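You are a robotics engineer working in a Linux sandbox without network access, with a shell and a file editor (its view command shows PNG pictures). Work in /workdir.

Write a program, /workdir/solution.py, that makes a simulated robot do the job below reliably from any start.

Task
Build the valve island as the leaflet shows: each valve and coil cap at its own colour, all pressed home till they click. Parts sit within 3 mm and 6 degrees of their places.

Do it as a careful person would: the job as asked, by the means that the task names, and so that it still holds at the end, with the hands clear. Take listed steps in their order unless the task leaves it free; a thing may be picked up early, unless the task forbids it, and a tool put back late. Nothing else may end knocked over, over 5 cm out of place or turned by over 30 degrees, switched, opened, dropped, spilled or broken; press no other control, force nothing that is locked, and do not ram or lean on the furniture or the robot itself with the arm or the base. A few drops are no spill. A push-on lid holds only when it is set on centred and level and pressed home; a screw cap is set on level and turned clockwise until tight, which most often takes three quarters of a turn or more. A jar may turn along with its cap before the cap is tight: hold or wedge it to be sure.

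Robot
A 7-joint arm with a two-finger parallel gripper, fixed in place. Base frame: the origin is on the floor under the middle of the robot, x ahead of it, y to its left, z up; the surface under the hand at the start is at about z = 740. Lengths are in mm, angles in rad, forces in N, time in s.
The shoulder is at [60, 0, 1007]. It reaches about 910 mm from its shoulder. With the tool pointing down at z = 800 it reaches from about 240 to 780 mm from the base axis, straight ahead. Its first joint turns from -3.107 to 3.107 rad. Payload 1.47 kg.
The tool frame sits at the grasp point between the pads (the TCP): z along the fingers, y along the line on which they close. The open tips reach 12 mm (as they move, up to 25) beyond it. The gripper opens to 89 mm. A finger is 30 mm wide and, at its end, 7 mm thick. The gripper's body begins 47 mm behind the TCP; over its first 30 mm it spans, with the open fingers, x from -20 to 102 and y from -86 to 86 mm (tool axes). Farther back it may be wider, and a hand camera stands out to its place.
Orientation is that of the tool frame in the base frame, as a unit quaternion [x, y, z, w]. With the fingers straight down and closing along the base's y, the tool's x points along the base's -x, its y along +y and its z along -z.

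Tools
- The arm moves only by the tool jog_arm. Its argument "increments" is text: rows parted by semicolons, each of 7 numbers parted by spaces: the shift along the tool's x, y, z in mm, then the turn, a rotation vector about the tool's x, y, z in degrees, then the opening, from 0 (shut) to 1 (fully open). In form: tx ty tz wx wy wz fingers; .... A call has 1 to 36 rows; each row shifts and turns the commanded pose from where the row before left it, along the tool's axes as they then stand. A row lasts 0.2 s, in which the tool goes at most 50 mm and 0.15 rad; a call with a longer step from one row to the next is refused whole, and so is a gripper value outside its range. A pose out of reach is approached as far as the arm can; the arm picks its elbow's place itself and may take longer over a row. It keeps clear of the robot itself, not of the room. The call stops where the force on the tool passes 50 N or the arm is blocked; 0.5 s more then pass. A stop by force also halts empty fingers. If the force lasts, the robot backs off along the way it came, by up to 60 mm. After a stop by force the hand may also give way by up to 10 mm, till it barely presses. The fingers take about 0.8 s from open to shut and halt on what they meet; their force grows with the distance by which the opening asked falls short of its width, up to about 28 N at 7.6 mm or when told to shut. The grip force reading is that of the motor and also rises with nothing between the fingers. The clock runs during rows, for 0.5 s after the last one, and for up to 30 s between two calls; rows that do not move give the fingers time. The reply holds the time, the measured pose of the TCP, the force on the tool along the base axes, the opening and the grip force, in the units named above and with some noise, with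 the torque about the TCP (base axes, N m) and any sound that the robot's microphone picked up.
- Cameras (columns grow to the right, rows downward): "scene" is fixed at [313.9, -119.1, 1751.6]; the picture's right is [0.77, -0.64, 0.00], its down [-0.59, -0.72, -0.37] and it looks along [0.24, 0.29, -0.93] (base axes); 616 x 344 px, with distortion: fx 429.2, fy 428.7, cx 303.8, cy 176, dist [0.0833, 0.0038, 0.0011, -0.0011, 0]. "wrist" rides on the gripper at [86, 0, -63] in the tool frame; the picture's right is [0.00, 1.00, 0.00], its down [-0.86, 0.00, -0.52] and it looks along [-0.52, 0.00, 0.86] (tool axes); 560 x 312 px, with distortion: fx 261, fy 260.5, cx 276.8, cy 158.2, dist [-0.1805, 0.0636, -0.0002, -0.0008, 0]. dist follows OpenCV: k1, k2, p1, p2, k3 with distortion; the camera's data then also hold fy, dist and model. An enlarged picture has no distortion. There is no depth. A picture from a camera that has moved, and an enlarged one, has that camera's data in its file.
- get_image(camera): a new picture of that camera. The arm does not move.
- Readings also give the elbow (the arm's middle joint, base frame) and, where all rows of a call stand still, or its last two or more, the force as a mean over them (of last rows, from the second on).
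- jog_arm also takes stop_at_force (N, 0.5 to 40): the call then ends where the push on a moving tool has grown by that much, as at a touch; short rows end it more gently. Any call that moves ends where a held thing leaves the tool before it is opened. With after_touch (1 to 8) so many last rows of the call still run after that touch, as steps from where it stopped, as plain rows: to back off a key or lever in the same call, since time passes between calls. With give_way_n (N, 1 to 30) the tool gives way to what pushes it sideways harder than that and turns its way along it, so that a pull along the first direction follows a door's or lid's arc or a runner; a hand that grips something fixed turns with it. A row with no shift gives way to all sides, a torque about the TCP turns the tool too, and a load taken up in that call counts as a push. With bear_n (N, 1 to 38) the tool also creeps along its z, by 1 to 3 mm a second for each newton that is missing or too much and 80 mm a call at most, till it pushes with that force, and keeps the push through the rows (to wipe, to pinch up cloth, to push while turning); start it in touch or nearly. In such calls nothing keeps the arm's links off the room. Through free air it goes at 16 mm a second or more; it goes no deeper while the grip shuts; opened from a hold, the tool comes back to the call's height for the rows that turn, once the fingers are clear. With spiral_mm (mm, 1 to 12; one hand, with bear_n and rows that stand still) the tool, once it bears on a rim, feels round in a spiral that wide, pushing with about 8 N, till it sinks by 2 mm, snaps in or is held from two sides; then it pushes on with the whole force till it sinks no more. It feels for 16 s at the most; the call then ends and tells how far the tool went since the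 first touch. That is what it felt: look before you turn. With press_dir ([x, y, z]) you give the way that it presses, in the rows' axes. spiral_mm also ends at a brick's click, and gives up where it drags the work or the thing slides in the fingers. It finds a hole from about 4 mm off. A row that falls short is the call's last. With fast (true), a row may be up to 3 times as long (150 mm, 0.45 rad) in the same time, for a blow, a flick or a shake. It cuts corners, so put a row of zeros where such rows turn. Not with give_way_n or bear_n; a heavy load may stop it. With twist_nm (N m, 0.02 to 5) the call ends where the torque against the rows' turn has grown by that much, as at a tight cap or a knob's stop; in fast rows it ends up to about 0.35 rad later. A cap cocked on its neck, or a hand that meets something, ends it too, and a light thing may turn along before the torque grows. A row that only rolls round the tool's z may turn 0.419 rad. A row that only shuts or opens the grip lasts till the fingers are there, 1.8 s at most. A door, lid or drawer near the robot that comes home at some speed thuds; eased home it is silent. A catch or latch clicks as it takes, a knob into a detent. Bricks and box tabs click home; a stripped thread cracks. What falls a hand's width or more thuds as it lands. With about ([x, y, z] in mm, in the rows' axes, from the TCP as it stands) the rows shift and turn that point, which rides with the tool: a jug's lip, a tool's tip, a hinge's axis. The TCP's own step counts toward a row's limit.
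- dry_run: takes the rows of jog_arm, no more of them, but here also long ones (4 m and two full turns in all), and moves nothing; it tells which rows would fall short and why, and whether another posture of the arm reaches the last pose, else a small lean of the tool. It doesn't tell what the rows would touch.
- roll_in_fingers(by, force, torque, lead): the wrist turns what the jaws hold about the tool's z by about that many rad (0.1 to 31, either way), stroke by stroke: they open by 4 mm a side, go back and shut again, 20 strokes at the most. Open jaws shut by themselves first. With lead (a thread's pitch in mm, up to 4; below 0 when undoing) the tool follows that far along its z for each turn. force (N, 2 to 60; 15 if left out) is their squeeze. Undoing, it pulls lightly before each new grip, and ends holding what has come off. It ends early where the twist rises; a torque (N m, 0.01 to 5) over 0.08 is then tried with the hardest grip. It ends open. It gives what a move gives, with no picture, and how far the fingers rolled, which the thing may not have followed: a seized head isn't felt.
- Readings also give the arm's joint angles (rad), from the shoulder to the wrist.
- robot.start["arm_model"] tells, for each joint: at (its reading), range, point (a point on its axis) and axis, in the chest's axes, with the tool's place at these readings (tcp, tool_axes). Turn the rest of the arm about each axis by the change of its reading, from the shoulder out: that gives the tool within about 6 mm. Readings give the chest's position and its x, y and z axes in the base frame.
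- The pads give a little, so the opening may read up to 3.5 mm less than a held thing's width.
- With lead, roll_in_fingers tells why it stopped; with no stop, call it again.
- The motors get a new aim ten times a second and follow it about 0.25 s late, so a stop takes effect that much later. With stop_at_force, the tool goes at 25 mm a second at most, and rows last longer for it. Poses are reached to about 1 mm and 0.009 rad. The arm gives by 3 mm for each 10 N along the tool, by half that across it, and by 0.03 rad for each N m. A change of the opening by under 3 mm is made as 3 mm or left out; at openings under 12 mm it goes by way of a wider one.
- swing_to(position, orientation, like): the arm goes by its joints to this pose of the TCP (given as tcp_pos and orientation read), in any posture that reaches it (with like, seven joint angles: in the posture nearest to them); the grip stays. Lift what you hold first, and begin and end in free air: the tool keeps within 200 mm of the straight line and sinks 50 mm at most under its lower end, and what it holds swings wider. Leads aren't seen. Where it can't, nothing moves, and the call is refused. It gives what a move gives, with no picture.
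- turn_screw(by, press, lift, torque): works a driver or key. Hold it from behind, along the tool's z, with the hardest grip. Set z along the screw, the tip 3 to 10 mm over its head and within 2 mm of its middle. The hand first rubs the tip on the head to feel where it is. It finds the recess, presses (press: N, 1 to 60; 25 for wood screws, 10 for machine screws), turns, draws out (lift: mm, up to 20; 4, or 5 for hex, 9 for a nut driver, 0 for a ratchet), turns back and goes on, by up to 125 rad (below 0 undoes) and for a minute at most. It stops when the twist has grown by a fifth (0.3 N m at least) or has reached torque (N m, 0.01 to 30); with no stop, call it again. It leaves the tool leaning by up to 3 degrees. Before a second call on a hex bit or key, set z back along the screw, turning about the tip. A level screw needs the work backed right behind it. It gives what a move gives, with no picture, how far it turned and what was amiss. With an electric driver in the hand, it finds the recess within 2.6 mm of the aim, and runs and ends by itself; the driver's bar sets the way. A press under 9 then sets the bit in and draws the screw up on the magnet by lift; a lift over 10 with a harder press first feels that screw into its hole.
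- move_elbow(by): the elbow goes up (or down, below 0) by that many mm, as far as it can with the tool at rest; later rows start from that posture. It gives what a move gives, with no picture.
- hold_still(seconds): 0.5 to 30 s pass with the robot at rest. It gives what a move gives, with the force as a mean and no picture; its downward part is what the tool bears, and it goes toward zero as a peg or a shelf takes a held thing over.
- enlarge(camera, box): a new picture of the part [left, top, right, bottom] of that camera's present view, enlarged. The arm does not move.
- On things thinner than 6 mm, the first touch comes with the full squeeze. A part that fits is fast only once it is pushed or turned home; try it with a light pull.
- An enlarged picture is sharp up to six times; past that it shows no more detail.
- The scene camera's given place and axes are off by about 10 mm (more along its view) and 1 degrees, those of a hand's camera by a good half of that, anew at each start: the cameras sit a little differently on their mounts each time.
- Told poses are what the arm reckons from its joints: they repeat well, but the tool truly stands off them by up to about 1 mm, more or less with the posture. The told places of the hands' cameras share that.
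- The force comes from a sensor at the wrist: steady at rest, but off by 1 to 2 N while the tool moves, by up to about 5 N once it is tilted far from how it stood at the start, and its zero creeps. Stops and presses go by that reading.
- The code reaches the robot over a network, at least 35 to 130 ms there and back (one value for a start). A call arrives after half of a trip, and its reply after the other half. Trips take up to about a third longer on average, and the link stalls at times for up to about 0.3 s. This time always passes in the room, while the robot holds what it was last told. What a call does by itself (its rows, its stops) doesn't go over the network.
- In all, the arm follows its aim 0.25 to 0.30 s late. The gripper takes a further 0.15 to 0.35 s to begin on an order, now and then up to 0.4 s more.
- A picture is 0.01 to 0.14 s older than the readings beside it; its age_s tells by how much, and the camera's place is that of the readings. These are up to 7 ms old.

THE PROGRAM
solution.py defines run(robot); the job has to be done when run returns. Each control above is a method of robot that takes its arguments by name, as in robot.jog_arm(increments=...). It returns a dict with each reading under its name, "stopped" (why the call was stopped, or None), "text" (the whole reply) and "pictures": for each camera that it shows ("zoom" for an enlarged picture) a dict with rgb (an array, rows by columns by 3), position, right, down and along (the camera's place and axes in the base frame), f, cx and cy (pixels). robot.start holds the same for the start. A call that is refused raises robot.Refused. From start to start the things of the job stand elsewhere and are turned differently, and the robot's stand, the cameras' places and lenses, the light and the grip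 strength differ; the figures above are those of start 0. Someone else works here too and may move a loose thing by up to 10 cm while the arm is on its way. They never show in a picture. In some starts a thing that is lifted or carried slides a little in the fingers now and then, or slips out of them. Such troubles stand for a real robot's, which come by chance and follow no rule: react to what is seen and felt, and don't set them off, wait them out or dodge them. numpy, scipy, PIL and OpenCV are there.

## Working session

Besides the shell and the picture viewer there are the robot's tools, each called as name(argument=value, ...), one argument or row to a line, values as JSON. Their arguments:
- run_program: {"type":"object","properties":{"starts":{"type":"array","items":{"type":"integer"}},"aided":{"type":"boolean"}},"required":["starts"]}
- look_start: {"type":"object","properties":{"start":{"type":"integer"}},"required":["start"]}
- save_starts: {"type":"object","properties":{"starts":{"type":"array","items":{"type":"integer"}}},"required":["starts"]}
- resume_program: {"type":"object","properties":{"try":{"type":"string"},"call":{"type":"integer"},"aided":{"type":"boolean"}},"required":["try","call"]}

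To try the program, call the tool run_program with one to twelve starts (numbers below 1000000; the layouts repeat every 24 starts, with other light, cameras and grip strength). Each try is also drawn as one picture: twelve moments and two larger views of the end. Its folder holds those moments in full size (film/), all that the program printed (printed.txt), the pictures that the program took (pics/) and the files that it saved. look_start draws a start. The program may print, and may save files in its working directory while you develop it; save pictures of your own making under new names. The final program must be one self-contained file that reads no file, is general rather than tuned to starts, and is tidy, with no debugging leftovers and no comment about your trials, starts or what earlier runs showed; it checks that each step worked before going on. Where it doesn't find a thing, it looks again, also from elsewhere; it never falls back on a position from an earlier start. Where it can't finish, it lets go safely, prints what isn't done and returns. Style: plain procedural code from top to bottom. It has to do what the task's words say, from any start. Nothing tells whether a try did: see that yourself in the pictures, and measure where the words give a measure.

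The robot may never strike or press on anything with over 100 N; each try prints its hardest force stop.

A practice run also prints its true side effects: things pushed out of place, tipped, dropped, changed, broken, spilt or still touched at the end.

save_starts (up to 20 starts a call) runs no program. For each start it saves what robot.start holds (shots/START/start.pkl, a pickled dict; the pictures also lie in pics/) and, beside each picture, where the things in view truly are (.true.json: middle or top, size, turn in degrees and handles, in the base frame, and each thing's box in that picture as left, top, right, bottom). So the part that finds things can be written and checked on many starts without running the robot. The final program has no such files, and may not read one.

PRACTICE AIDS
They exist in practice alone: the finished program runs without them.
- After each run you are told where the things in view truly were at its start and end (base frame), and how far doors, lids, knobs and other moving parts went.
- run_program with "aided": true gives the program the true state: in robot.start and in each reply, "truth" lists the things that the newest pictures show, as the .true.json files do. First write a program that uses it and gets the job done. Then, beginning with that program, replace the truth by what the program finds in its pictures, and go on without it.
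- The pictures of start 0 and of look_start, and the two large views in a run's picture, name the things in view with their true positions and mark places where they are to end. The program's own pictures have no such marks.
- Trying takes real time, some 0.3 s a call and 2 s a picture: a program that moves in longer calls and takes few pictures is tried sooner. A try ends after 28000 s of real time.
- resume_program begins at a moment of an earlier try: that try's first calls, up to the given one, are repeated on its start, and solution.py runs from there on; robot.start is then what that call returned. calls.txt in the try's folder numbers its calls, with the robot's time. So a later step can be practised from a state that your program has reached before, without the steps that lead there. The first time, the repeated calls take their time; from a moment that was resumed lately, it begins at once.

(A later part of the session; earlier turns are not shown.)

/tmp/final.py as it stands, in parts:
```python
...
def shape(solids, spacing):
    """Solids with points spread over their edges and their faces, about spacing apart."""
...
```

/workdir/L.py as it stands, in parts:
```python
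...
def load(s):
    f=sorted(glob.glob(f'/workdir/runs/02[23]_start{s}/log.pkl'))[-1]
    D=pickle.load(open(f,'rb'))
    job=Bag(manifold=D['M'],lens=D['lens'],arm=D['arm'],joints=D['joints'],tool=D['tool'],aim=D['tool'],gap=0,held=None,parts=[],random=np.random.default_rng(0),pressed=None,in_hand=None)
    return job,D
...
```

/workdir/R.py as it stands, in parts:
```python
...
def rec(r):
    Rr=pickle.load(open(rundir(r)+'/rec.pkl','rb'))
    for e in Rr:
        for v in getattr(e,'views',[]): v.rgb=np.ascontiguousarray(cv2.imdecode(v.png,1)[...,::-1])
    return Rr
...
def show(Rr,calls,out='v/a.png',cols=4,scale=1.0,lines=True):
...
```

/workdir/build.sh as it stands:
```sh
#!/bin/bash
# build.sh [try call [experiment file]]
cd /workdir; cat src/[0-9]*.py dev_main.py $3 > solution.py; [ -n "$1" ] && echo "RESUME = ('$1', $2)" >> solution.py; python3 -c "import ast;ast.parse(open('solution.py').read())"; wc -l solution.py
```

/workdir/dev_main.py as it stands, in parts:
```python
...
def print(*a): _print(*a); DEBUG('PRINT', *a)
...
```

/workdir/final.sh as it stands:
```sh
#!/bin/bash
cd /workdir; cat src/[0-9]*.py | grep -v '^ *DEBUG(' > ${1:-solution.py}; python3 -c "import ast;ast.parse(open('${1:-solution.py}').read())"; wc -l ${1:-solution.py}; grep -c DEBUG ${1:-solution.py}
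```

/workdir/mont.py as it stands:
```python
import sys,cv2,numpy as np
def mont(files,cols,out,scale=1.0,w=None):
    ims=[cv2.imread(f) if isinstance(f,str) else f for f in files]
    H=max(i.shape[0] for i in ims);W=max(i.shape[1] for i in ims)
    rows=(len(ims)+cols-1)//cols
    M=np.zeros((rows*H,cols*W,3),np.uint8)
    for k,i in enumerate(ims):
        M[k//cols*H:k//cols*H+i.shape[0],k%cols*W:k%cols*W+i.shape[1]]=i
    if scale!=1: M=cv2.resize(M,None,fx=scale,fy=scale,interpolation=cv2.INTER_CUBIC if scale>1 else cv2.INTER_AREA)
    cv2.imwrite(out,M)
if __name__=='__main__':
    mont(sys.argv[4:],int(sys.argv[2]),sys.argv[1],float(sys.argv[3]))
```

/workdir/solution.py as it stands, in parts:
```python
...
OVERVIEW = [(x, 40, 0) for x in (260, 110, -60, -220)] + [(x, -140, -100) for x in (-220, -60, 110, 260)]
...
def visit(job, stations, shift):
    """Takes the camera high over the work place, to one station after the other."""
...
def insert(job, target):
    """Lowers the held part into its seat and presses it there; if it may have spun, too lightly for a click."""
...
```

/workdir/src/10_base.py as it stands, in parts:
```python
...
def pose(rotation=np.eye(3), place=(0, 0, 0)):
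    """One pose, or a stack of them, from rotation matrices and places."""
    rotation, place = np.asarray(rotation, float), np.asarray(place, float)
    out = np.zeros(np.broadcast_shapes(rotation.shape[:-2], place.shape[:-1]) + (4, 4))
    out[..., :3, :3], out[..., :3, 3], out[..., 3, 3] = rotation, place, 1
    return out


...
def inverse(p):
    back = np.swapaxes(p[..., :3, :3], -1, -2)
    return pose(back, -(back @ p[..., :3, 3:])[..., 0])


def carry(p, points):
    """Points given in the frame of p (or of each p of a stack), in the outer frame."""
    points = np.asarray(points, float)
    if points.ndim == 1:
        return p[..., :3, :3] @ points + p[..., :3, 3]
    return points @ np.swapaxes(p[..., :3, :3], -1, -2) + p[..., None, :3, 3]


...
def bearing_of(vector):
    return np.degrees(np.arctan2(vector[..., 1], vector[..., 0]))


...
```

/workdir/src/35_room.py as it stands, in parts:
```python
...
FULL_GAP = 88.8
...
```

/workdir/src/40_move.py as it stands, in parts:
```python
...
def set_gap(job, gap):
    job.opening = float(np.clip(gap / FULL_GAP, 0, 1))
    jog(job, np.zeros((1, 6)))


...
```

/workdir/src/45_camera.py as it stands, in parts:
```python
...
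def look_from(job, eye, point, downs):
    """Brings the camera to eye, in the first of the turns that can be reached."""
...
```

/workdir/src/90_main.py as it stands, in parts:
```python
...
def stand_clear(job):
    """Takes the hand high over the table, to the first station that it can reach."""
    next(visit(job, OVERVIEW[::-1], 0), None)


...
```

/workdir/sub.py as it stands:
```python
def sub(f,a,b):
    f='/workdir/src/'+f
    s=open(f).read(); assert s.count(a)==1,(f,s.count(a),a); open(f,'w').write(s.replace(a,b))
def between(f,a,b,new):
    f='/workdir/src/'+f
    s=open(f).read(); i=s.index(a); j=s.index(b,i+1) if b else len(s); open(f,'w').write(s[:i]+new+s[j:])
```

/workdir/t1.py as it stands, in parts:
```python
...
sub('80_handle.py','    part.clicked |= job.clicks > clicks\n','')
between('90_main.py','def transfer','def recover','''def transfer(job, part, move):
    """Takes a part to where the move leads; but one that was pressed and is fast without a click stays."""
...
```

run_program(
  starts=[121,122,127,128,129,130,131,132],
  aided=false,
)

```text
start 121: the program ran to its end; ended at 1446 s after 981 calls; force stops 0; side effects: none; picture: runs/039_start121/film.png
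truly, at the start (base frame, mm): solenoid coil middle [577.0, -407.0, 762.0], turned 4.0 degrees; solenoid coil middle [505.0, -441.0, 762.0], turned -12.0 degrees; solenoid coil middle [582.0, -508.0, 752.0], turned 114.0 degrees; solenoid coil middle [511.0, -524.0, 762.0], turned -123.0 degrees; green valve middle [827.0, 58.0, 763.0], turned 42.0 degrees; green coil cap middle [463.0, -343.0, 756.0], turned -140.0 degrees; blue valve middle [699.0, -81.0, 752.0], turned -94.0 degrees; blue coil cap middle [465.0, -396.0, 756.0], turned -96.0 degrees; red valve middle [884.0, -41.0, 787.0], turned -127.0 degrees; red coil cap middle [428.0, -429.0, 756.0], turned 156.0 degrees; yellow valve middle [828.0, -137.0, 762.0], turned -127.0 degrees; yellow coil cap middle [474.0, -268.0, 749.0], turned -31.0 degrees; bronze silencer middle [502.0, -229.0, 747.0], turned -120.0 degrees; bronze silencer middle [331.0, -402.0, 747.0], turned -125.0 degrees; inlet elbow middle [531.0, -144.0, 749.0], turned 141.0 degrees; clear barrel middle [225.0, -569.0, 784.0], turned -135.0 degrees
truly, at the end (base frame, mm): solenoid coil middle [665.0, -236.0, 813.0], turned -135.0 degrees; solenoid coil middle [695.0, -205.0, 813.0], turned -135.0 degrees; solenoid coil middle [602.0, -299.0, 813.0], turned -136.0 degrees; solenoid coil middle [633.0, -268.0, 813.0], turned -135.0 degrees; green valve middle [689.0, -198.0, 799.0], turned -135.0 degrees; green coil cap middle [696.0, -205.0, 834.0], turned -43.0 degrees; blue valve middle [657.0, -229.0, 799.0], turned -135.0 degrees; blue coil cap middle [664.0, -236.0, 834.0], turned -42.0 degrees; red valve middle [626.0, -260.0, 799.0], turned -135.0 degrees; red coil cap middle [633.0, -267.0, 834.0], turned -152.0 degrees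; yellow valve middle [595.0, -291.0, 799.0], turned -135.0 degrees; yellow coil cap middle [602.0, -299.0, 834.0], turned -38.0 degrees; bronze silencer middle [554.0, -309.0, 780.0], turned 105.0 degrees; bronze silencer middle [578.0, -333.0, 780.0], turned 45.0 degrees; inlet elbow middle [717.0, -162.0, 781.0], turned -136.0 degrees; stop tube middle [291.0, -504.0, 759.0], turned -135.0 degrees
green valve: the part is not where it was
coil: the hand met something, or lost what it held
silencer: a swing was stopped: the held thing left the tool; the commanded pose is now the measured one
The valve island is built.

start 122: the program ran to its end; ended at 1162 s after 766 calls; force stops 0; side effects: none; picture: runs/039_start122/film.png
truly, at the start (base frame, mm): solenoid coil middle [599.0, 24.0, 762.0], turned -85.0 degrees; solenoid coil middle [632.0, -52.0, 762.0], turned -178.0 degrees; solenoid coil middle [677.0, 253.0, 753.0], turned 120.0 degrees; solenoid coil middle [749.0, -28.0, 752.0], turned -36.0 degrees; green valve middle [346.0, 440.0, 760.0], turned -157.0 degrees; green coil cap middle [532.0, 168.0, 751.0], turned 103.0 degrees; blue valve middle [400.0, 334.0, 761.0], turned -110.0 degrees; blue coil cap middle [549.0, 36.0, 756.0], turned -118.0 degrees; red valve middle [521.0, 532.0, 762.0], turned 48.0 degrees; red coil cap middle [564.0, -105.0, 756.0], turned -137.0 degrees; yellow valve middle [549.0, 454.0, 761.0], turned 150.0 degrees; yellow coil cap middle [421.0, 85.0, 747.0], turned 176.0 degrees; bronze silencer middle [687.0, -17.0, 756.0], turned -127.0 degrees; bronze silencer middle [613.0, 95.0, 747.0], turned 95.0 degrees; inlet elbow middle [595.0, 550.0, 751.0], turned 101.0 degrees; coil board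 middle [600.0, -34.0, 750.0], turned -92.0 degrees
truly, at the end (base frame, mm): solenoid coil middle [587.0, 253.0, 813.0], turned -90.0 degrees; solenoid coil middle [587.0, 209.0, 813.0], turned -91.0 degrees; solenoid coil middle [587.0, 166.0, 813.0], turned -90.0 degrees; solenoid coil middle [587.0, 298.0, 813.0], turned -90.0 degrees; green valve middle [577.0, 297.0, 799.0], turned -90.0 degrees; green coil cap middle [587.0, 297.0, 834.0], turned 180.0 degrees; blue valve middle [577.0, 253.0, 799.0], turned -90.0 degrees; blue coil cap middle [587.0, 253.0, 834.0], turned -105.0 degrees; red valve middle [577.0, 209.0, 799.0], turned -90.0 degrees; red coil cap middle [587.0, 209.0, 834.0], turned -169.0 degrees; yellow valve middle [577.0, 165.0, 799.0], turned -90.0 degrees; yellow coil cap middle [587.0, 165.0, 834.0], turned 167.0 degrees; bronze silencer middle [594.0, 123.0, 780.0], turned 150.0 degrees; bronze silencer middle [560.0, 123.0, 780.0], turned 149.0 degrees; inlet elbow middle [571.0, 343.0, 781.0], turned -90.0 degrees; stop tube middle [512.0, -200.0, 759.0], turned -90.0 degrees
The valve island is built.

start 127: the program ran to its end; ended at 1215 s after 770 calls; force stops 0; side effects: none; picture: runs/039_start127/film.png
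truly, at the start (base frame, mm): solenoid coil middle [716.0, 126.0, 753.0], turned 64.0 degrees; solenoid coil middle [619.0, -68.0, 762.0], turned 10.0 degrees; solenoid coil middle [699.0, 24.0, 757.0], turned -106.0 degrees; solenoid coil middle [771.0, -135.0, 753.0], turned 111.0 degrees; green valve middle [418.0, 442.0, 752.0], turned 170.0 degrees; green coil cap middle [550.0, -41.0, 756.0], turned -80.0 degrees; blue valve middle [450.0, 343.0, 753.0], turned -118.0 degrees; blue coil cap middle [576.0, -90.0, 756.0], turned -124.0 degrees; red valve middle [593.0, 518.0, 756.0], turned 90.0 degrees; red coil cap middle [567.0, -139.0, 756.0], turned -80.0 degrees; yellow valve middle [637.0, 359.0, 761.0], turned -109.0 degrees; yellow coil cap middle [522.0, 207.0, 749.0], turned -59.0 degrees; bronze silencer middle [418.0, 264.0, 747.0], turned -7.0 degrees; bronze silencer middle [406.0, 130.0, 747.0], turned -174.0 degrees; inlet elbow middle [659.0, 518.0, 758.0], turned -175.0 degrees; stop tube middle [512.0, -250.0, 759.0], turned -90.0 degrees
truly, at the end (base frame, mm): solenoid coil middle [587.0, 160.0, 813.0], turned -90.0 degrees; solenoid coil middle [586.0, 116.0, 813.0], turned -90.0 degrees; solenoid coil middle [587.0, 204.0, 813.0], turned -90.0 degrees; solenoid coil middle [586.0, 247.0, 813.0], turned -90.0 degrees; green valve middle [577.0, 247.0, 799.0], turned -90.0 degrees; green coil cap middle [587.0, 247.0, 834.0], turned 35.0 degrees; blue valve middle [577.0, 203.0, 799.0], turned -90.0 degrees; blue coil cap middle [587.0, 203.0, 834.0], turned -109.0 degrees; red valve middle [577.0, 159.0, 799.0], turned -90.0 degrees; red coil cap middle [587.0, 159.0, 834.0], turned -127.0 degrees; yellow valve middle [577.0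, 115.0, 799.0], turned -90.0 degrees; yellow coil cap middle [587.0, 115.0, 834.0], turned -67.0 degrees; bronze silencer middle [594.0, 73.0, 780.0], turned -150.0 degrees; bronze silencer middle [560.0, 73.0, 780.0], turned 150.0 degrees; inlet elbow middle [572.0, 293.0, 781.0], turned -90.0 degrees; stop tube middle [512.0, -250.0, 759.0], turned -90.0 degrees
The valve island is built.

start 128: the program ran to its end; ended at 1389 s after 899 calls; force stops 0; side effects: none; picture: runs/039_start128/film.png
truly, at the start (base frame, mm): solenoid coil middle [608.0, 65.0, 762.0], turned 90.0 degrees; solenoid coil middle [617.0, 9.0, 762.0], turned -90.0 degrees; solenoid coil middle [652.0, 149.0, 752.0], turned -128.0 degrees; solenoid coil middle [811.0, 57.0, 753.0], turned 27.0 degrees; green valve middle [469.0, 583.0, 762.0], turned 165.0 degrees; green coil cap middle [555.0, 95.0, 756.0], turned -90.0 degrees; blue valve middle [408.0, 524.0, 755.0], turned 165.0 degrees; blue coil cap middle [555.0, 45.0, 756.0], turned -90.0 degrees; red valve middle [585.0, 549.0, 764.0], turned 154.0 degrees; red coil cap middle [629.0, -58.0, 747.0], turned -152.0 degrees; yellow valve middle [571.0, 465.0, 766.0], turned -104.0 degrees; yellow coil cap middle [470.0, 231.0, 747.0], turned 146.0 degrees; bronze silencer middle [421.0, 219.0, 747.0], turned 147.0 degrees; bronze silencer middle [726.0, -65.0, 747.0], turned -106.0 degrees; inlet elbow middle [479.0, 314.0, 758.0], turned -118.0 degrees; coil board middle [587.0, 45.0, 750.0], turned -90.0 degrees
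truly, at the end (base frame, mm): solenoid coil middle [587.0, 304.0, 813.0], turned -90.0 degrees; solenoid coil middle [586.0, 258.0, 813.0], turned -90.0 degrees; solenoid coil middle [587.0, 215.0, 813.0], turned -90.0 degrees; solenoid coil middle [587.0, 348.0, 813.0], turned -90.0 degrees; green valve middle [577.0, 347.0, 799.0], turned -90.0 degrees; green coil cap middle [587.0, 347.0, 834.0], turned -45.0 degrees; blue valve middle [577.0, 303.0, 799.0], turned -90.0 degrees; blue coil cap middle [587.0, 303.0, 834.0], turned -28.0 degrees; red valve middle [577.0, 259.0, 799.0], turned -90.0 degrees; red coil cap middle [587.0, 259.0, 834.0], turned 75.0 degrees; yellow valve middle [577.0, 215.0, 799.0], turned -90.0 degrees; yellow coil cap middle [587.0, 215.0, 834.0], turned 92.0 degrees; bronze silencer middle [560.0, 173.0, 780.0], turned 146.0 degrees; bronze silencer middle [594.0, 173.0, 780.0], turned -149.0 degrees; inlet elbow middle [571.0, 393.0, 781.0], turned -89.0 degrees; stop tube middle [512.0, -150.0, 759.0], turned -90.0 degrees
red valve: the part is not where it was
yellow valve: the hand met something, or lost what it held
The valve island is built.

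start 129: the program ran to its end; ended at 1301 s after 891 calls; force stops 0; side effects: none; picture: runs/039_start129/film.png
truly, at the start (base frame, mm): solenoid coil middle [617.0, -19.0, 762.0], turned -90.0 degrees; solenoid coil middle [594.0, -94.0, 762.0], turned -99.0 degrees; solenoid coil middle [715.0, 121.0, 753.0], turned 21.0 degrees; solenoid coil middle [708.0, -90.0, 762.0], turned -159.0 degrees; green valve middle [543.0, 521.0, 757.0], turned 89.0 degrees; green coil cap middle [555.0, -5.0, 756.0], turned -90.0 degrees; blue valve middle [418.0, 425.0, 752.0], turned -1.0 degrees; blue coil cap middle [547.0, -81.0, 756.0], turned 179.0 degrees; red valve middle [632.0, 522.0, 754.0], turned 89.0 degrees; red coil cap middle [547.0, -167.0, 747.0], turned 172.0 degrees; yellow valve middle [616.0, 383.0, 787.0], turned -91.0 degrees; yellow coil cap middle [410.0, 158.0, 747.0], turned -160.0 degrees; bronze silencer middle [515.0, 122.0, 747.0], turned -52.0 degrees; bronze silencer middle [448.0, -34.0, 747.0], turned 38.0 degrees; inlet elbow middle [462.0, 330.0, 749.0], turned 94.0 degrees; valve board middle [605.0, 420.0, 750.0], turned -91.0 degrees
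truly, at the end (base frame, mm): solenoid coil middle [587.0, 203.0, 813.0], turned -90.0 degrees; solenoid coil middle [587.0, 159.0, 813.0], turned -90.0 degrees; solenoid coil middle [587.0, 115.0, 813.0], turned -90.0 degrees; blue valve middle [577.0, 203.0, 799.0], turned -90.0 degrees; blue coil cap middle [587.0, 203.0, 834.0], turned -130.0 degrees; red valve middle [577.0, 159.0, 799.0], turned -90.0 degrees; red coil cap middle [587.0, 159.0, 834.0], turned 94.0 degrees; yellow valve middle [577.0, 115.0, 799.0], turned -90.0 degrees; yellow coil cap middle [587.0, 115.0, 834.0], turned -148.0 degrees; bronze silencer middle [594.0, 73.0, 780.0], turned -87.0 degrees; bronze silencer middle [560.0, 73.0, 780.0], turned 150.0 degrees; stop tube middle [512.0, -250.0, 759.0], turned -90.0 degrees; coil board middle [587.0, -55.0, 750.0], turned -90.0 degrees; clear barrel middle [512.0, -343.0, 784.0], turned -90.0 degrees; bumper ring middle [587.0, -250.0, 754.0], turned -90.0 degrees; piston board middle [587.0, -298.0, 753.0], turned -90.0 degrees
blue valve: the part is not where it was
The valve island is built.

start 130: the program ran to its end; ended at 2200 s after 1785 calls; force stops 0; side effects: none; picture: runs/039_start130/film.png
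truly, at the start (base frame, mm): solenoid coil middle [139.0, -639.0, 762.0], turned -120.0 degrees; solenoid coil middle [59.0, -617.0, 762.0], turned 180.0 degrees; solenoid coil middle [259.0, -676.0, 753.0], turned -161.0 degrees; solenoid coil middle [73.0, -665.0, 762.0], turned -37.0 degrees; green valve middle [556.0, -452.0, 760.0], turned 88.0 degrees; green coil cap middle [132.0, -533.0, 756.0], turned 153.0 degrees; blue valve middle [424.0, -489.0, 752.0], turned -84.0 degrees; blue coil cap middle [66.0, -411.0, 747.0], turned -10.0 degrees; red valve middle [549.0, -590.0, 771.0], turned -9.0 degrees; red coil cap middle [-17.0, -627.0, 747.0], turned 121.0 degrees; yellow valve middle [378.0, -646.0, 754.0], turned -90.0 degrees; yellow coil cap middle [145.0, -497.0, 756.0], turned 180.0 degrees; bronze silencer middle [191.0, -699.0, 747.0], turned -75.0 degrees; bronze silencer middle [100.0, -781.0, 747.0], turned -7.0 degrees; inlet elbow middle [502.0, -431.0, 749.0], turned -98.0 degrees; stop tube middle [-100.0, -512.0, 759.0], turned -180.0 degrees
truly, at the end (base frame, mm): solenoid coil middle [353.0, -587.0, 813.0], turned -180.0 degrees; solenoid coil middle [309.0, -587.0, 813.0], turned 180.0 degrees; solenoid coil middle [397.0, -587.0, 813.0], turned 180.0 degrees; solenoid coil middle [265.0, -587.0, 813.0], turned -180.0 degrees; green valve middle [397.0, -577.0, 799.0], turned 180.0 degrees; green coil cap middle [397.0, -587.0, 834.0], turned 162.0 degrees; blue valve middle [353.0, -577.0, 799.0], turned 180.0 degrees; blue coil cap middle [353.0, -587.0, 834.0], turned -33.0 degrees; red valve middle [309.0, -577.0, 799.0], turned -180.0 degrees; red coil cap middle [309.0, -587.0, 834.0], turned 124.0 degrees; yellow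 valve middle [265.0, -577.0, 799.0], turned 180.0 degrees; yellow coil cap middle [265.0, -587.0, 834.0], turned -140.0 degrees; bronze silencer middle [223.0, -560.0, 780.0], turned 120.0 degrees; inlet elbow middle [443.0, -572.0, 781.0], turned -179.0 degrees; stop tube middle [-100.0, -512.0, 759.0], turned -180.0 degrees; coil board middle [95.0, -587.0, 750.0], turned 180.0 degrees
blue valve: the part has shifted in the fingers
yellow valve: the hand met something, or lost what it held
coil: a swing was stopped: the held thing left the tool; the commanded pose is now the measured one
silencer: the hand met something, or lost what it held
silencer: it is nowhere to be seen
silencer: it is nowhere to be seen
silencer: it is nowhere to be seen
silencer: it is nowhere to be seen
elbow: the hand met something, or lost what it held
silencer: it is nowhere to be seen
silencer: it is nowhere to be seen
silencer: it is nowhere to be seen
silencer: it is nowhere to be seen
silencer: it is nowhere to be seen
Not done: silencer

start 131: the program ran to its end; ended at 1542 s after 1026 calls; force stops 0; side effects: none; picture: runs/039_start131/film.png
truly, at the start (base frame, mm): solenoid coil middle [498.0, -492.0, 759.0], turned -10.0 degrees; solenoid coil middle [390.0, -554.0, 762.0], turned -141.0 degrees; solenoid coil middle [475.0, -590.0, 762.0], turned -155.0 degrees; solenoid coil middle [557.0, -648.0, 753.0], turned 93.0 degrees; green valve middle [615.0, -4.0, 758.0], turned 154.0 degrees; green coil cap middle [620.0, -410.0, 747.0], turned 67.0 degrees; blue valve middle [585.0, -96.0, 767.0], turned 165.0 degrees; blue coil cap middle [378.0, -503.0, 756.0], turned 80.0 degrees; red valve middle [810.0, -34.0, 752.0], turned -51.0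 degrees; red coil cap middle [341.0, -514.0, 756.0], turned -141.0 degrees; yellow valve middle [741.0, -166.0, 761.0], turned 152.0 degrees; yellow coil cap middle [373.0, -380.0, 756.0], turned 52.0 degrees; bronze silencer middle [257.0, -375.0, 747.0], turned -168.0 degrees; bronze silencer middle [530.0, -225.0, 747.0], turned 154.0 degrees; inlet elbow middle [708.0, 2.0, 749.0], turned 71.0 degrees; valve board middle [719.0, -105.0, 750.0], turned -115.0 degrees
truly, at the end (base frame, mm): solenoid coil middle [593.0, -307.0, 813.0], turned -135.0 degrees; solenoid coil middle [563.0, -338.0, 813.0], turned -135.0 degrees; solenoid coil middle [532.0, -369.0, 813.0], turned -135.0 degrees; solenoid coil middle [625.0, -276.0, 813.0], turned -135.0 degrees; green valve middle [618.0, -269.0, 799.0], turned -135.0 degrees; green coil cap middle [625.0, -276.0, 834.0], turned 152.0 degrees; blue valve middle [587.0, -300.0, 799.0], turned -135.0 degrees; blue coil cap middle [594.0, -307.0, 834.0], turned 161.0 degrees; red valve middle [556.0, -331.0, 799.0], turned -135.0 degrees; red coil cap middle [563.0, -338.0, 834.0], turned 160.0 degrees; yellow valve middle [525.0, -362.0, 799.0], turned -135.0 degrees; yellow coil cap middle [532.0, -369.0, 834.0], turned 119.0 degrees; bronze silencer middle [483.0, -380.0, 780.0], turned 44.0 degrees; bronze silencer middle [507.0, -404.0, 780.0], turned 105.0 degrees; inlet elbow middle [647.0, -232.0, 780.0], turned -137.0 degrees; stop tube middle [220.0, -574.0, 759.0], turned -135.0 degrees
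yellow valve: the part has shifted in the fingers
coil: the hand met something, or lost what it held
elbow: the hand met something, or lost what it held
The valve island is built.

start 132: the program ran to its end; ended at 1628 s after 1025 calls; force stops 0; side effects: none; picture: runs/039_start132/film.png
truly, at the start (base frame, mm): solenoid coil middle [640.0, 155.0, 762.0], turned 135.0 degrees; solenoid coil middle [609.0, 89.0, 762.0], turned 60.0 degrees; solenoid coil middle [674.0, 236.0, 753.0], turned -98.0 degrees; solenoid coil middle [746.0, 60.0, 753.0], turned -155.0 degrees; green valve middle [418.0, 678.0, 758.0], turned 171.0 degrees; green coil cap middle [493.0, 234.0, 747.0], turned -164.0 degrees; blue valve middle [386.0, 595.0, 753.0], turned 174.0 degrees; blue coil cap middle [545.0, 53.0, 756.0], turned 69.0 degrees; red valve middle [584.0, 664.0, 764.0], turned 81.0 degrees; red coil cap middle [517.0, -18.0, 747.0], turned 169.0 degrees; yellow valve middle [535.0, 516.0, 760.0], turned -99.0 degrees; yellow coil cap middle [447.0, 247.0, 747.0], turned -50.0 degrees; bronze silencer middle [472.0, 333.0, 747.0], turned 83.0 degrees; bronze silencer middle [620.0, 269.0, 751.0], turned 6.0 degrees; inlet elbow middle [719.0, 431.0, 758.0], turned -72.0 degrees; coil board middle [587.0, 95.0, 750.0], turned -90.0 degrees
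truly, at the end (base frame, mm): solenoid coil middle [587.0, 353.0, 813.0], turned -90.0 degrees; solenoid coil middle [587.0, 398.0, 813.0], turned -90.0 degrees; solenoid coil middle [586.0, 265.0, 813.0], turned -90.0 degrees; solenoid coil middle [587.0, 309.0, 813.0], turned -91.0 degrees; green valve middle [577.0, 397.0, 799.0], turned -90.0 degrees; green coil cap middle [587.0, 397.0, 834.0], turned 155.0 degrees; blue valve middle [577.0, 353.0, 799.0], turned -90.0 degrees; blue coil cap middle [587.0, 353.0, 834.0], turned 141.0 degrees; red valve middle [577.0, 309.0, 799.0], turned -90.0 degrees; red coil cap middle [587.0, 309.0, 834.0], turned 142.0 degrees; yellow valve middle [577.0, 265.0, 799.0], turned -90.0 degrees; yellow coil cap middle [587.0, 265.0, 834.0], turned -125.0 degrees; bronze silencer middle [594.0, 223.0, 780.0], turned -152.0 degrees; bronze silencer middle [560.0, 223.0, 780.0], turned -155.0 degrees; inlet elbow middle [571.0, 443.0, 781.0], turned -92.0 degrees; coil board middle [587.0, 95.0, 750.0], turned -90.0 degrees
blue valve: the part is not where it was
coil: the hand met something, or lost what it held
coil: the part is not where it was
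silencer: the part has shifted in the fingers
The valve island is built.
```

View /workdir/runs/039_start130/film.png

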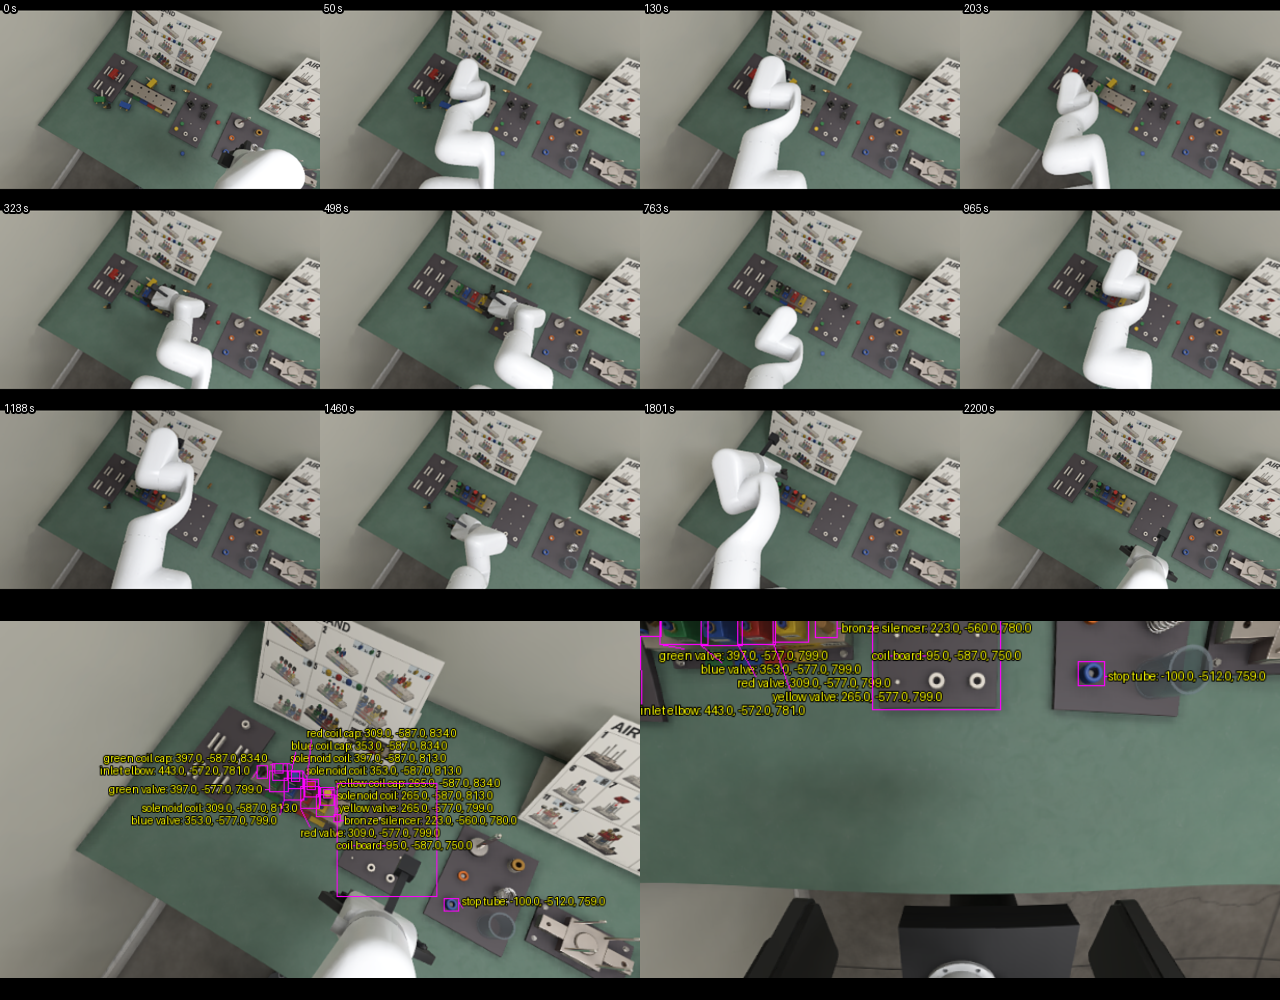

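```bash
cd /workdir && cat > t71.py <<'EOF'
from R import *
import json
Rr=rec('039_start130'); S=[x for x in Rr if x.tag=='survey'][0]; Mi=inverse(S.manifold)
for e in Rr:
    if e.tag=='inspect' and e.name=='silencer' and e.call>800: print(e.call,e.index,carry(Mi,e.pose[:3,3]).round(), [None if p is None else carry(Mi,p[:3,3]).round() for n,p in e.parts if n=='silencer'])
show(Rr,[808,826,939],out='v/a.png',cols=9,scale=0.45)
fs=sorted(glob.glob('runs/039_start130/pics/*_zoom.json')); print(len(fs), fs[-1]); print(open(fs[-1]).read()[:300])
EOF
python3 t71.py
```

```text
808 12 [230. 195. -24.] [array([230., 196., -24.]), array([131., 120., -24.])]
826 12 [229. 214. -30.] [array([230., 195., -24.]), array([131., 120., -24.])]
939 12 [61.  7. 26.] [array([ 50., -16.,  29.]), array([131., 121., -24.])]
1013 12 [56. -4. 18.] [array([48.,  1., 24.]), array([131., 120., -23.])]
1087 13 [132. 120. -24.] [None, array([131., 120., -23.])]
1112 13 [ -16. -169.  -24.] [None, array([ -16., -170.,  -24.])]
1140 13 [108. -17.  -1.] [None, array([109., -17.,  -1.])]
1576 12 [67.  2. 39.] [array([49.,  8., 28.]), array([108., -17.,  -1.])]
1756 12 [53.  7. 19.] [array([ 50., -23.,  21.]), array([108., -17.,  -1.])]
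777 runs/039_start130/pics/997_zoom.json
{"position": [282.4, -345.9, 994.1], "right": [-0.9996, 0.0258, -0.0065], "down": [0.0223, 0.6756, -0.7368], "along": [-0.0146, -0.7367, -0.676], "f": 1318.1, "cx": 286.3, "cy": 159.3, "age_s": 0.023}
```

View /workdir/v/a.png

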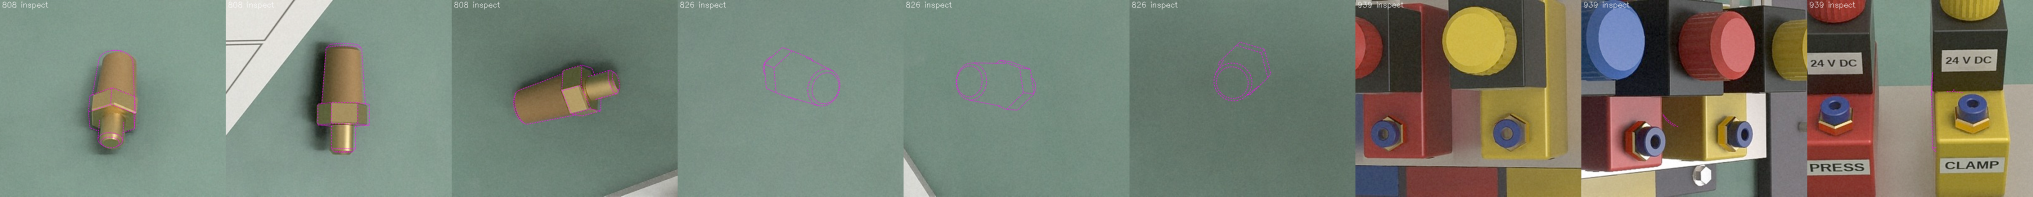

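```bash
cd /workdir && python3 - <<'EOF'
import cv2,glob,os
from mont import mont
ims=[]
for c in range(868,880):
    f=f'runs/039_start130/pics/{c:03d}_zoom.png'
    if os.path.exists(f):
        im=cv2.imread(f); cv2.putText(im,str(c),(4,16),0,.6,(0,0,255)); ims.append(im)
mont(ims[:8],4,'v/a.png',0.7)
a=cv2.imread('runs/039_start130/film/11_2200s.png'); b=cv2.imread('runs/039_start130/film/06_763s.png'); print(a.shape)
h,w=a.shape[:2]
mont([cv2.resize(x[0:int(h*.6),int(w*.35):int(w*.85)],None,fx=2,fy=2) for x in (b,a)],2,'v/b.png')
EOF
```

```text
(400, 640, 3)
```

View /workdir/v/a.png

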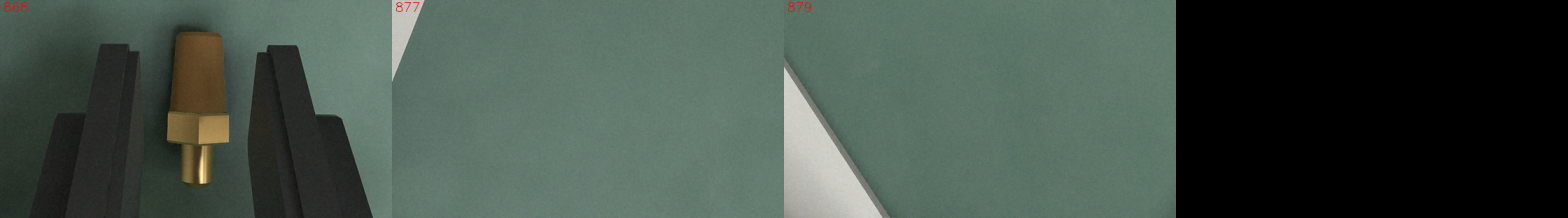

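```bash
cd /workdir && cat > t72.py <<'EOF'
from R import *
import json
Rr=pickle.load(open('runs/039_start130/rec.pkl','rb')); S=[x for x in Rr if x.tag=='survey'][0]; Mi=inverse(S.manifold)
ims=[]
for n in range(880,960):
    f=f'runs/039_start130/pics/{n:03d}_zoom'
    if os.path.exists(f+'.json'):
        d=json.load(open(f+'.json')); p=carry(Mi,d['position']); a=Mi[:3,:3]@d['along']; hit=p+a*(-32-p[2])/a[2]
        if hit[1]>215 and hit[0]>-30 and p[2]>300:
            im=cv2.imread(f+'.png'); cv2.putText(im,f'{n} {hit[:2].round()}',(4,16),0,.6,(0,0,255)); ims.append(im)
print(len(ims)); mont(ims[:9],3,'v/a.png',0.9)
EOF
python3 t72.py
```

```text
12
```

View /workdir/v/a.png

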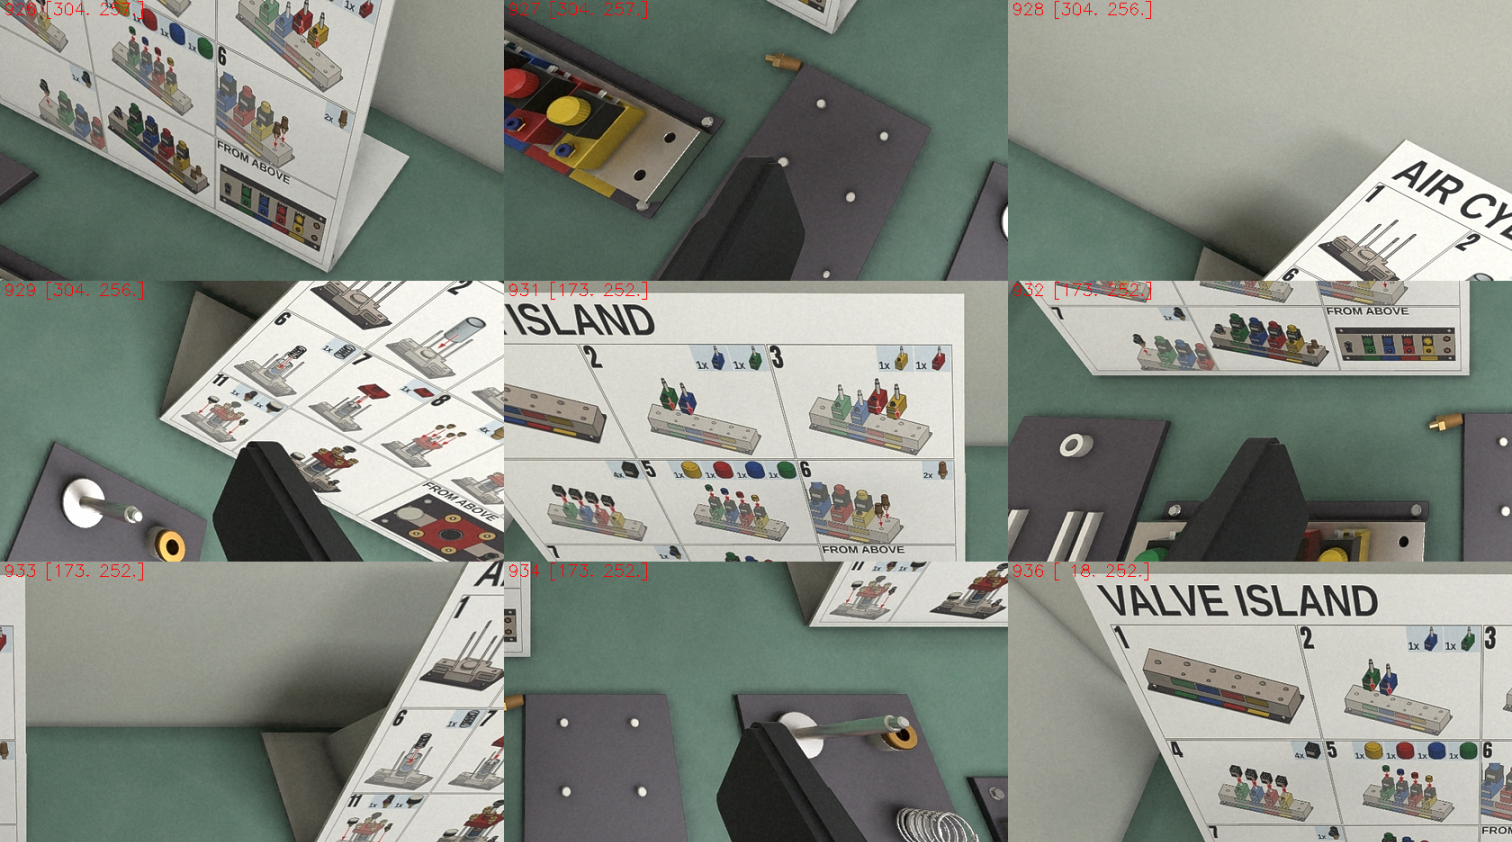

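```bash
cd /workdir && python3 - <<'EOF'
import pickle
from L import *
Rr=pickle.load(open('runs/039_start130/rec.pkl','rb')); print([e.call for e in Rr if e.tag=='state' and 800<e.call<900])
EOF
cat > e3.py <<'EOF'
def experiment(job):
    Mi = inverse(job.manifold); seen = {}
    def tell(tag, out):
        t = out.get('truth'); t = t['things'] if isinstance(t, dict) else t
        for x in t or []:
            if 'silencer' in x['name']:
                p = tuple(carry(Mi, x['centre']).round())
                if p not in seen: seen[p] = 1; print(tag, p, x['tilt'])
    set_gap(job, FULL_GAP)
    tell('scene', job.robot.get_image(camera='scene'))
    for eye, point in (((330,70,370),(330,200,-32)), ((330,150,250),(100,290,-32)), ((300,230,200),(50,300,-32)), ((200,70,370),(450,250,-32)), ((330,0,370),(500,0,-32)), ((330,-150,370),(400,-200,-32)), ((-200,150,250),(0,290,-32)), ((0,-150,370),(0,-100,-32))):
        if look_from(job, carry(job.manifold, eye), carry(job.manifold, point), np.arange(0, 360, 30) + bearing_of(-job.manifold[:3, 1])):
            tell(eye, job.robot.get_image(camera='wrist'))
        else: print('no', eye)
    tell('scene', job.robot.get_image(camera='scene'))
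EOF
```

```text
[819, 892]
```

```bash
cd /workdir && ./build.sh 039_start130 819 e3.py
```

```text
2077 solution.py
```

resume_program(
  try="039_start130",
  call=819,
  aided=true,
)

```text
start 130: the program ran to its end; ended at 1261 s after 20 calls; force stops 0; side effects: none; picture: runs/040_start130/film.png
truly, at the start (base frame, mm): solenoid coil middle [139.0, -639.0, 762.0], turned -120.0 degrees; solenoid coil middle [59.0, -617.0, 762.0], turned 180.0 degrees; solenoid coil middle [259.0, -676.0, 753.0], turned -161.0 degrees; solenoid coil middle [73.0, -665.0, 762.0], turned -37.0 degrees; green valve middle [556.0, -452.0, 760.0], turned 88.0 degrees; green coil cap middle [132.0, -533.0, 756.0], turned 153.0 degrees; blue valve middle [424.0, -489.0, 752.0], turned -84.0 degrees; blue coil cap middle [66.0, -411.0, 747.0], turned -10.0 degrees; red valve middle [549.0, -590.0, 771.0], turned -9.0 degrees; red coil cap middle [-17.0, -627.0, 747.0], turned 121.0 degrees; yellow valve middle [378.0, -646.0, 754.0], turned -90.0 degrees; yellow coil cap middle [145.0, -497.0, 756.0], turned 180.0 degrees; bronze silencer middle [191.0, -699.0, 747.0], turned -75.0 degrees; bronze silencer middle [100.0, -781.0, 747.0], turned -7.0 degrees; inlet elbow middle [502.0, -431.0, 749.0], turned -98.0 degrees; stop tube middle [-100.0, -512.0, 759.0], turned -180.0 degrees
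truly, at the end (base frame, mm): solenoid coil middle [353.0, -587.0, 813.0], turned -180.0 degrees; solenoid coil middle [309.0, -587.0, 813.0], turned 180.0 degrees; solenoid coil middle [397.0, -587.0, 813.0], turned 180.0 degrees; solenoid coil middle [265.0, -587.0, 813.0], turned -180.0 degrees; green valve middle [397.0, -577.0, 799.0], turned 180.0 degrees; green coil cap middle [397.0, -587.0, 834.0], turned 162.0 degrees; blue valve middle [353.0, -577.0, 799.0], turned 180.0 degrees; blue coil cap middle [353.0, -587.0, 834.0], turned -33.0 degrees; red valve middle [309.0, -577.0, 799.0], turned -180.0 degrees; red coil cap middle [309.0, -587.0, 834.0], turned 124.0 degrees; yellow valve middle [265.0, -577.0, 799.0], turned 180.0 degrees; yellow coil cap middle [265.0, -587.0, 834.0], turned -140.0 degrees; bronze silencer middle [191.0, -699.0, 747.0], turned -75.0 degrees; inlet elbow middle [501.0, -431.0, 749.0], turned -98.0 degrees; valve board middle [565.0, -581.0, 750.0], turned 178.0 degrees; coil board middle [95.0, -587.0, 750.0], turned 180.0 degrees
scene (np.float64(141.0), np.float64(121.0), np.float64(-26.0)) 94
scene (np.float64(145.0), np.float64(191.0), np.float64(-23.0)) 94
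```

```bash
cd /workdir && ls runs/040_start130/pics | tr '\n' ' '; python3 - <<'EOF'
import cv2,glob
from mont import mont
fs=sorted(glob.glob('runs/040_start130/pics/*wrist.png'))
ims=[cv2.imread(f) for f in fs[-8:]][:5]
s=cv2.imread(sorted(glob.glob('runs/040_start130/pics/*scene.png'))[-1]); ims.append(cv2.resize(s[60:190,280:510],ims[0].shape[1::-1]))
mont(ims,3,'v/a.png',0.9)
EOF
```

```text
878_scene.json 878_scene.png 880_wrist.json 880_wrist.png 882_wrist.json 882_wrist.png 884_wrist.json 884_wrist.png 886_wrist.json 886_wrist.png 888_wrist.json 888_wrist.png 890_wrist.json 890_wrist.png 893_wrist.json 893_wrist.png 895_wrist.json 895_wrist.png 896_scene.json 896_scene.png 
```

View /workdir/v/a.png

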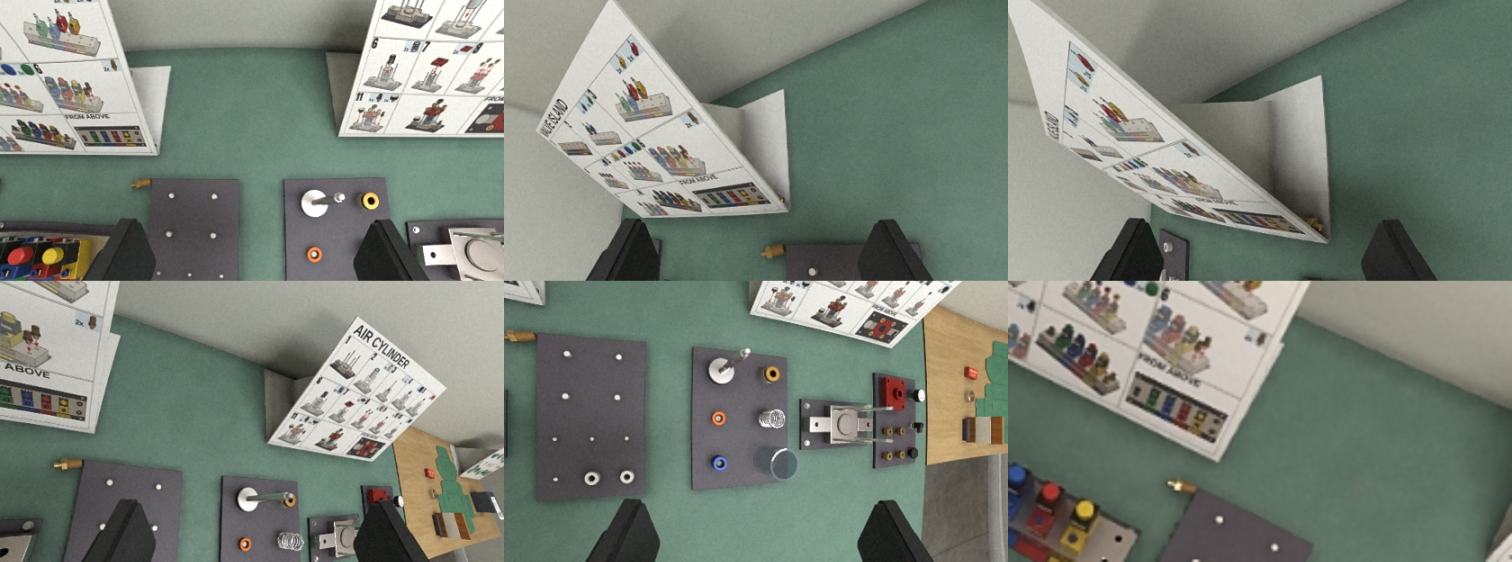

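```bash
cd /workdir && cat > /tmp/ed.py <<'EOF'
import sys; sys.path.insert(0,'/workdir')
from sub import *
sub('90_main.py','next(visit(job, OVERVIEW[::-1], 0), None)','next(visit(job, [(0, -90, 90), *OVERVIEW], 0), None)')
EOF
python3 /tmp/ed.py; rm -rf src_ctx7; cp -r src src_ctx8; ./final.sh; cp solution.py final_a.py; grep -n -iE "open\(|pickle|truth|start [0-9]|trial|debug" solution.py; awk 'length>120' solution.py | wc -l; python3 -c "import solution; print('imports')"; sed -n '/^def straighten/,/^def press_home/p;/^def transfer/,/^def recover/p' solution.py; (nohup ./mem.sh > /tmp/mem.log 2>&1 &); sleep 1; cat /tmp/mem.log
```

```text
1965 solution.py
0
1110:    """Improves poses by random trials of a falling size (in mm), and thins them out. The best comes first."""
1117:        trials = raised(job, kind, (poses[:, None] @ moves).reshape(-1, 4, 4)).reshape(moves.shape)
1118:        scores = rough_scores(kind, trials.reshape(-1, 4, 4), views).reshape(len(poses), -1)
1120:        poses = trials[order, scores.argmax(1)[order]]
0
imports
def straighten(job, part):
    """Sets a part upright that is cocked in its seat, and presses it on."""
    above = grip_in_seat(job, part).above
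    tool = part.seat @ inverse(job.in_hand)
    job.pressed, job.idle_force = part, job.force
    glide(job, shifted(tool, (above + 0.5) * Z))
    push(job, 38, tool[2, 3] - 2.5)
    ease(job)
    let_go(job)


def press_home(job, part):
def transfer(job, part, move):
    """Takes a part to where the move leads.

    One that was pressed and is fast without a click stays: it counts as clicked if it also sits flush.
    """
    off, pressed = misfit(part), part.corrections == 3
    grip(job, part, move)
    part.clicked, part.corrections = False, 0
    if pressed and withstands_pull(job):
        part.clicked = off.tilt < 3.5 and off.above < 2.5
        return let_go(job)
    rise(job)
    if move.target is None:
        set_aside(job)
    elif move.way == 0:
        insert(job, move.target)
    else:
        set_down(job, move.target)


def recover(job):
04:35:00 avail 3580 oom 8 13/15
```

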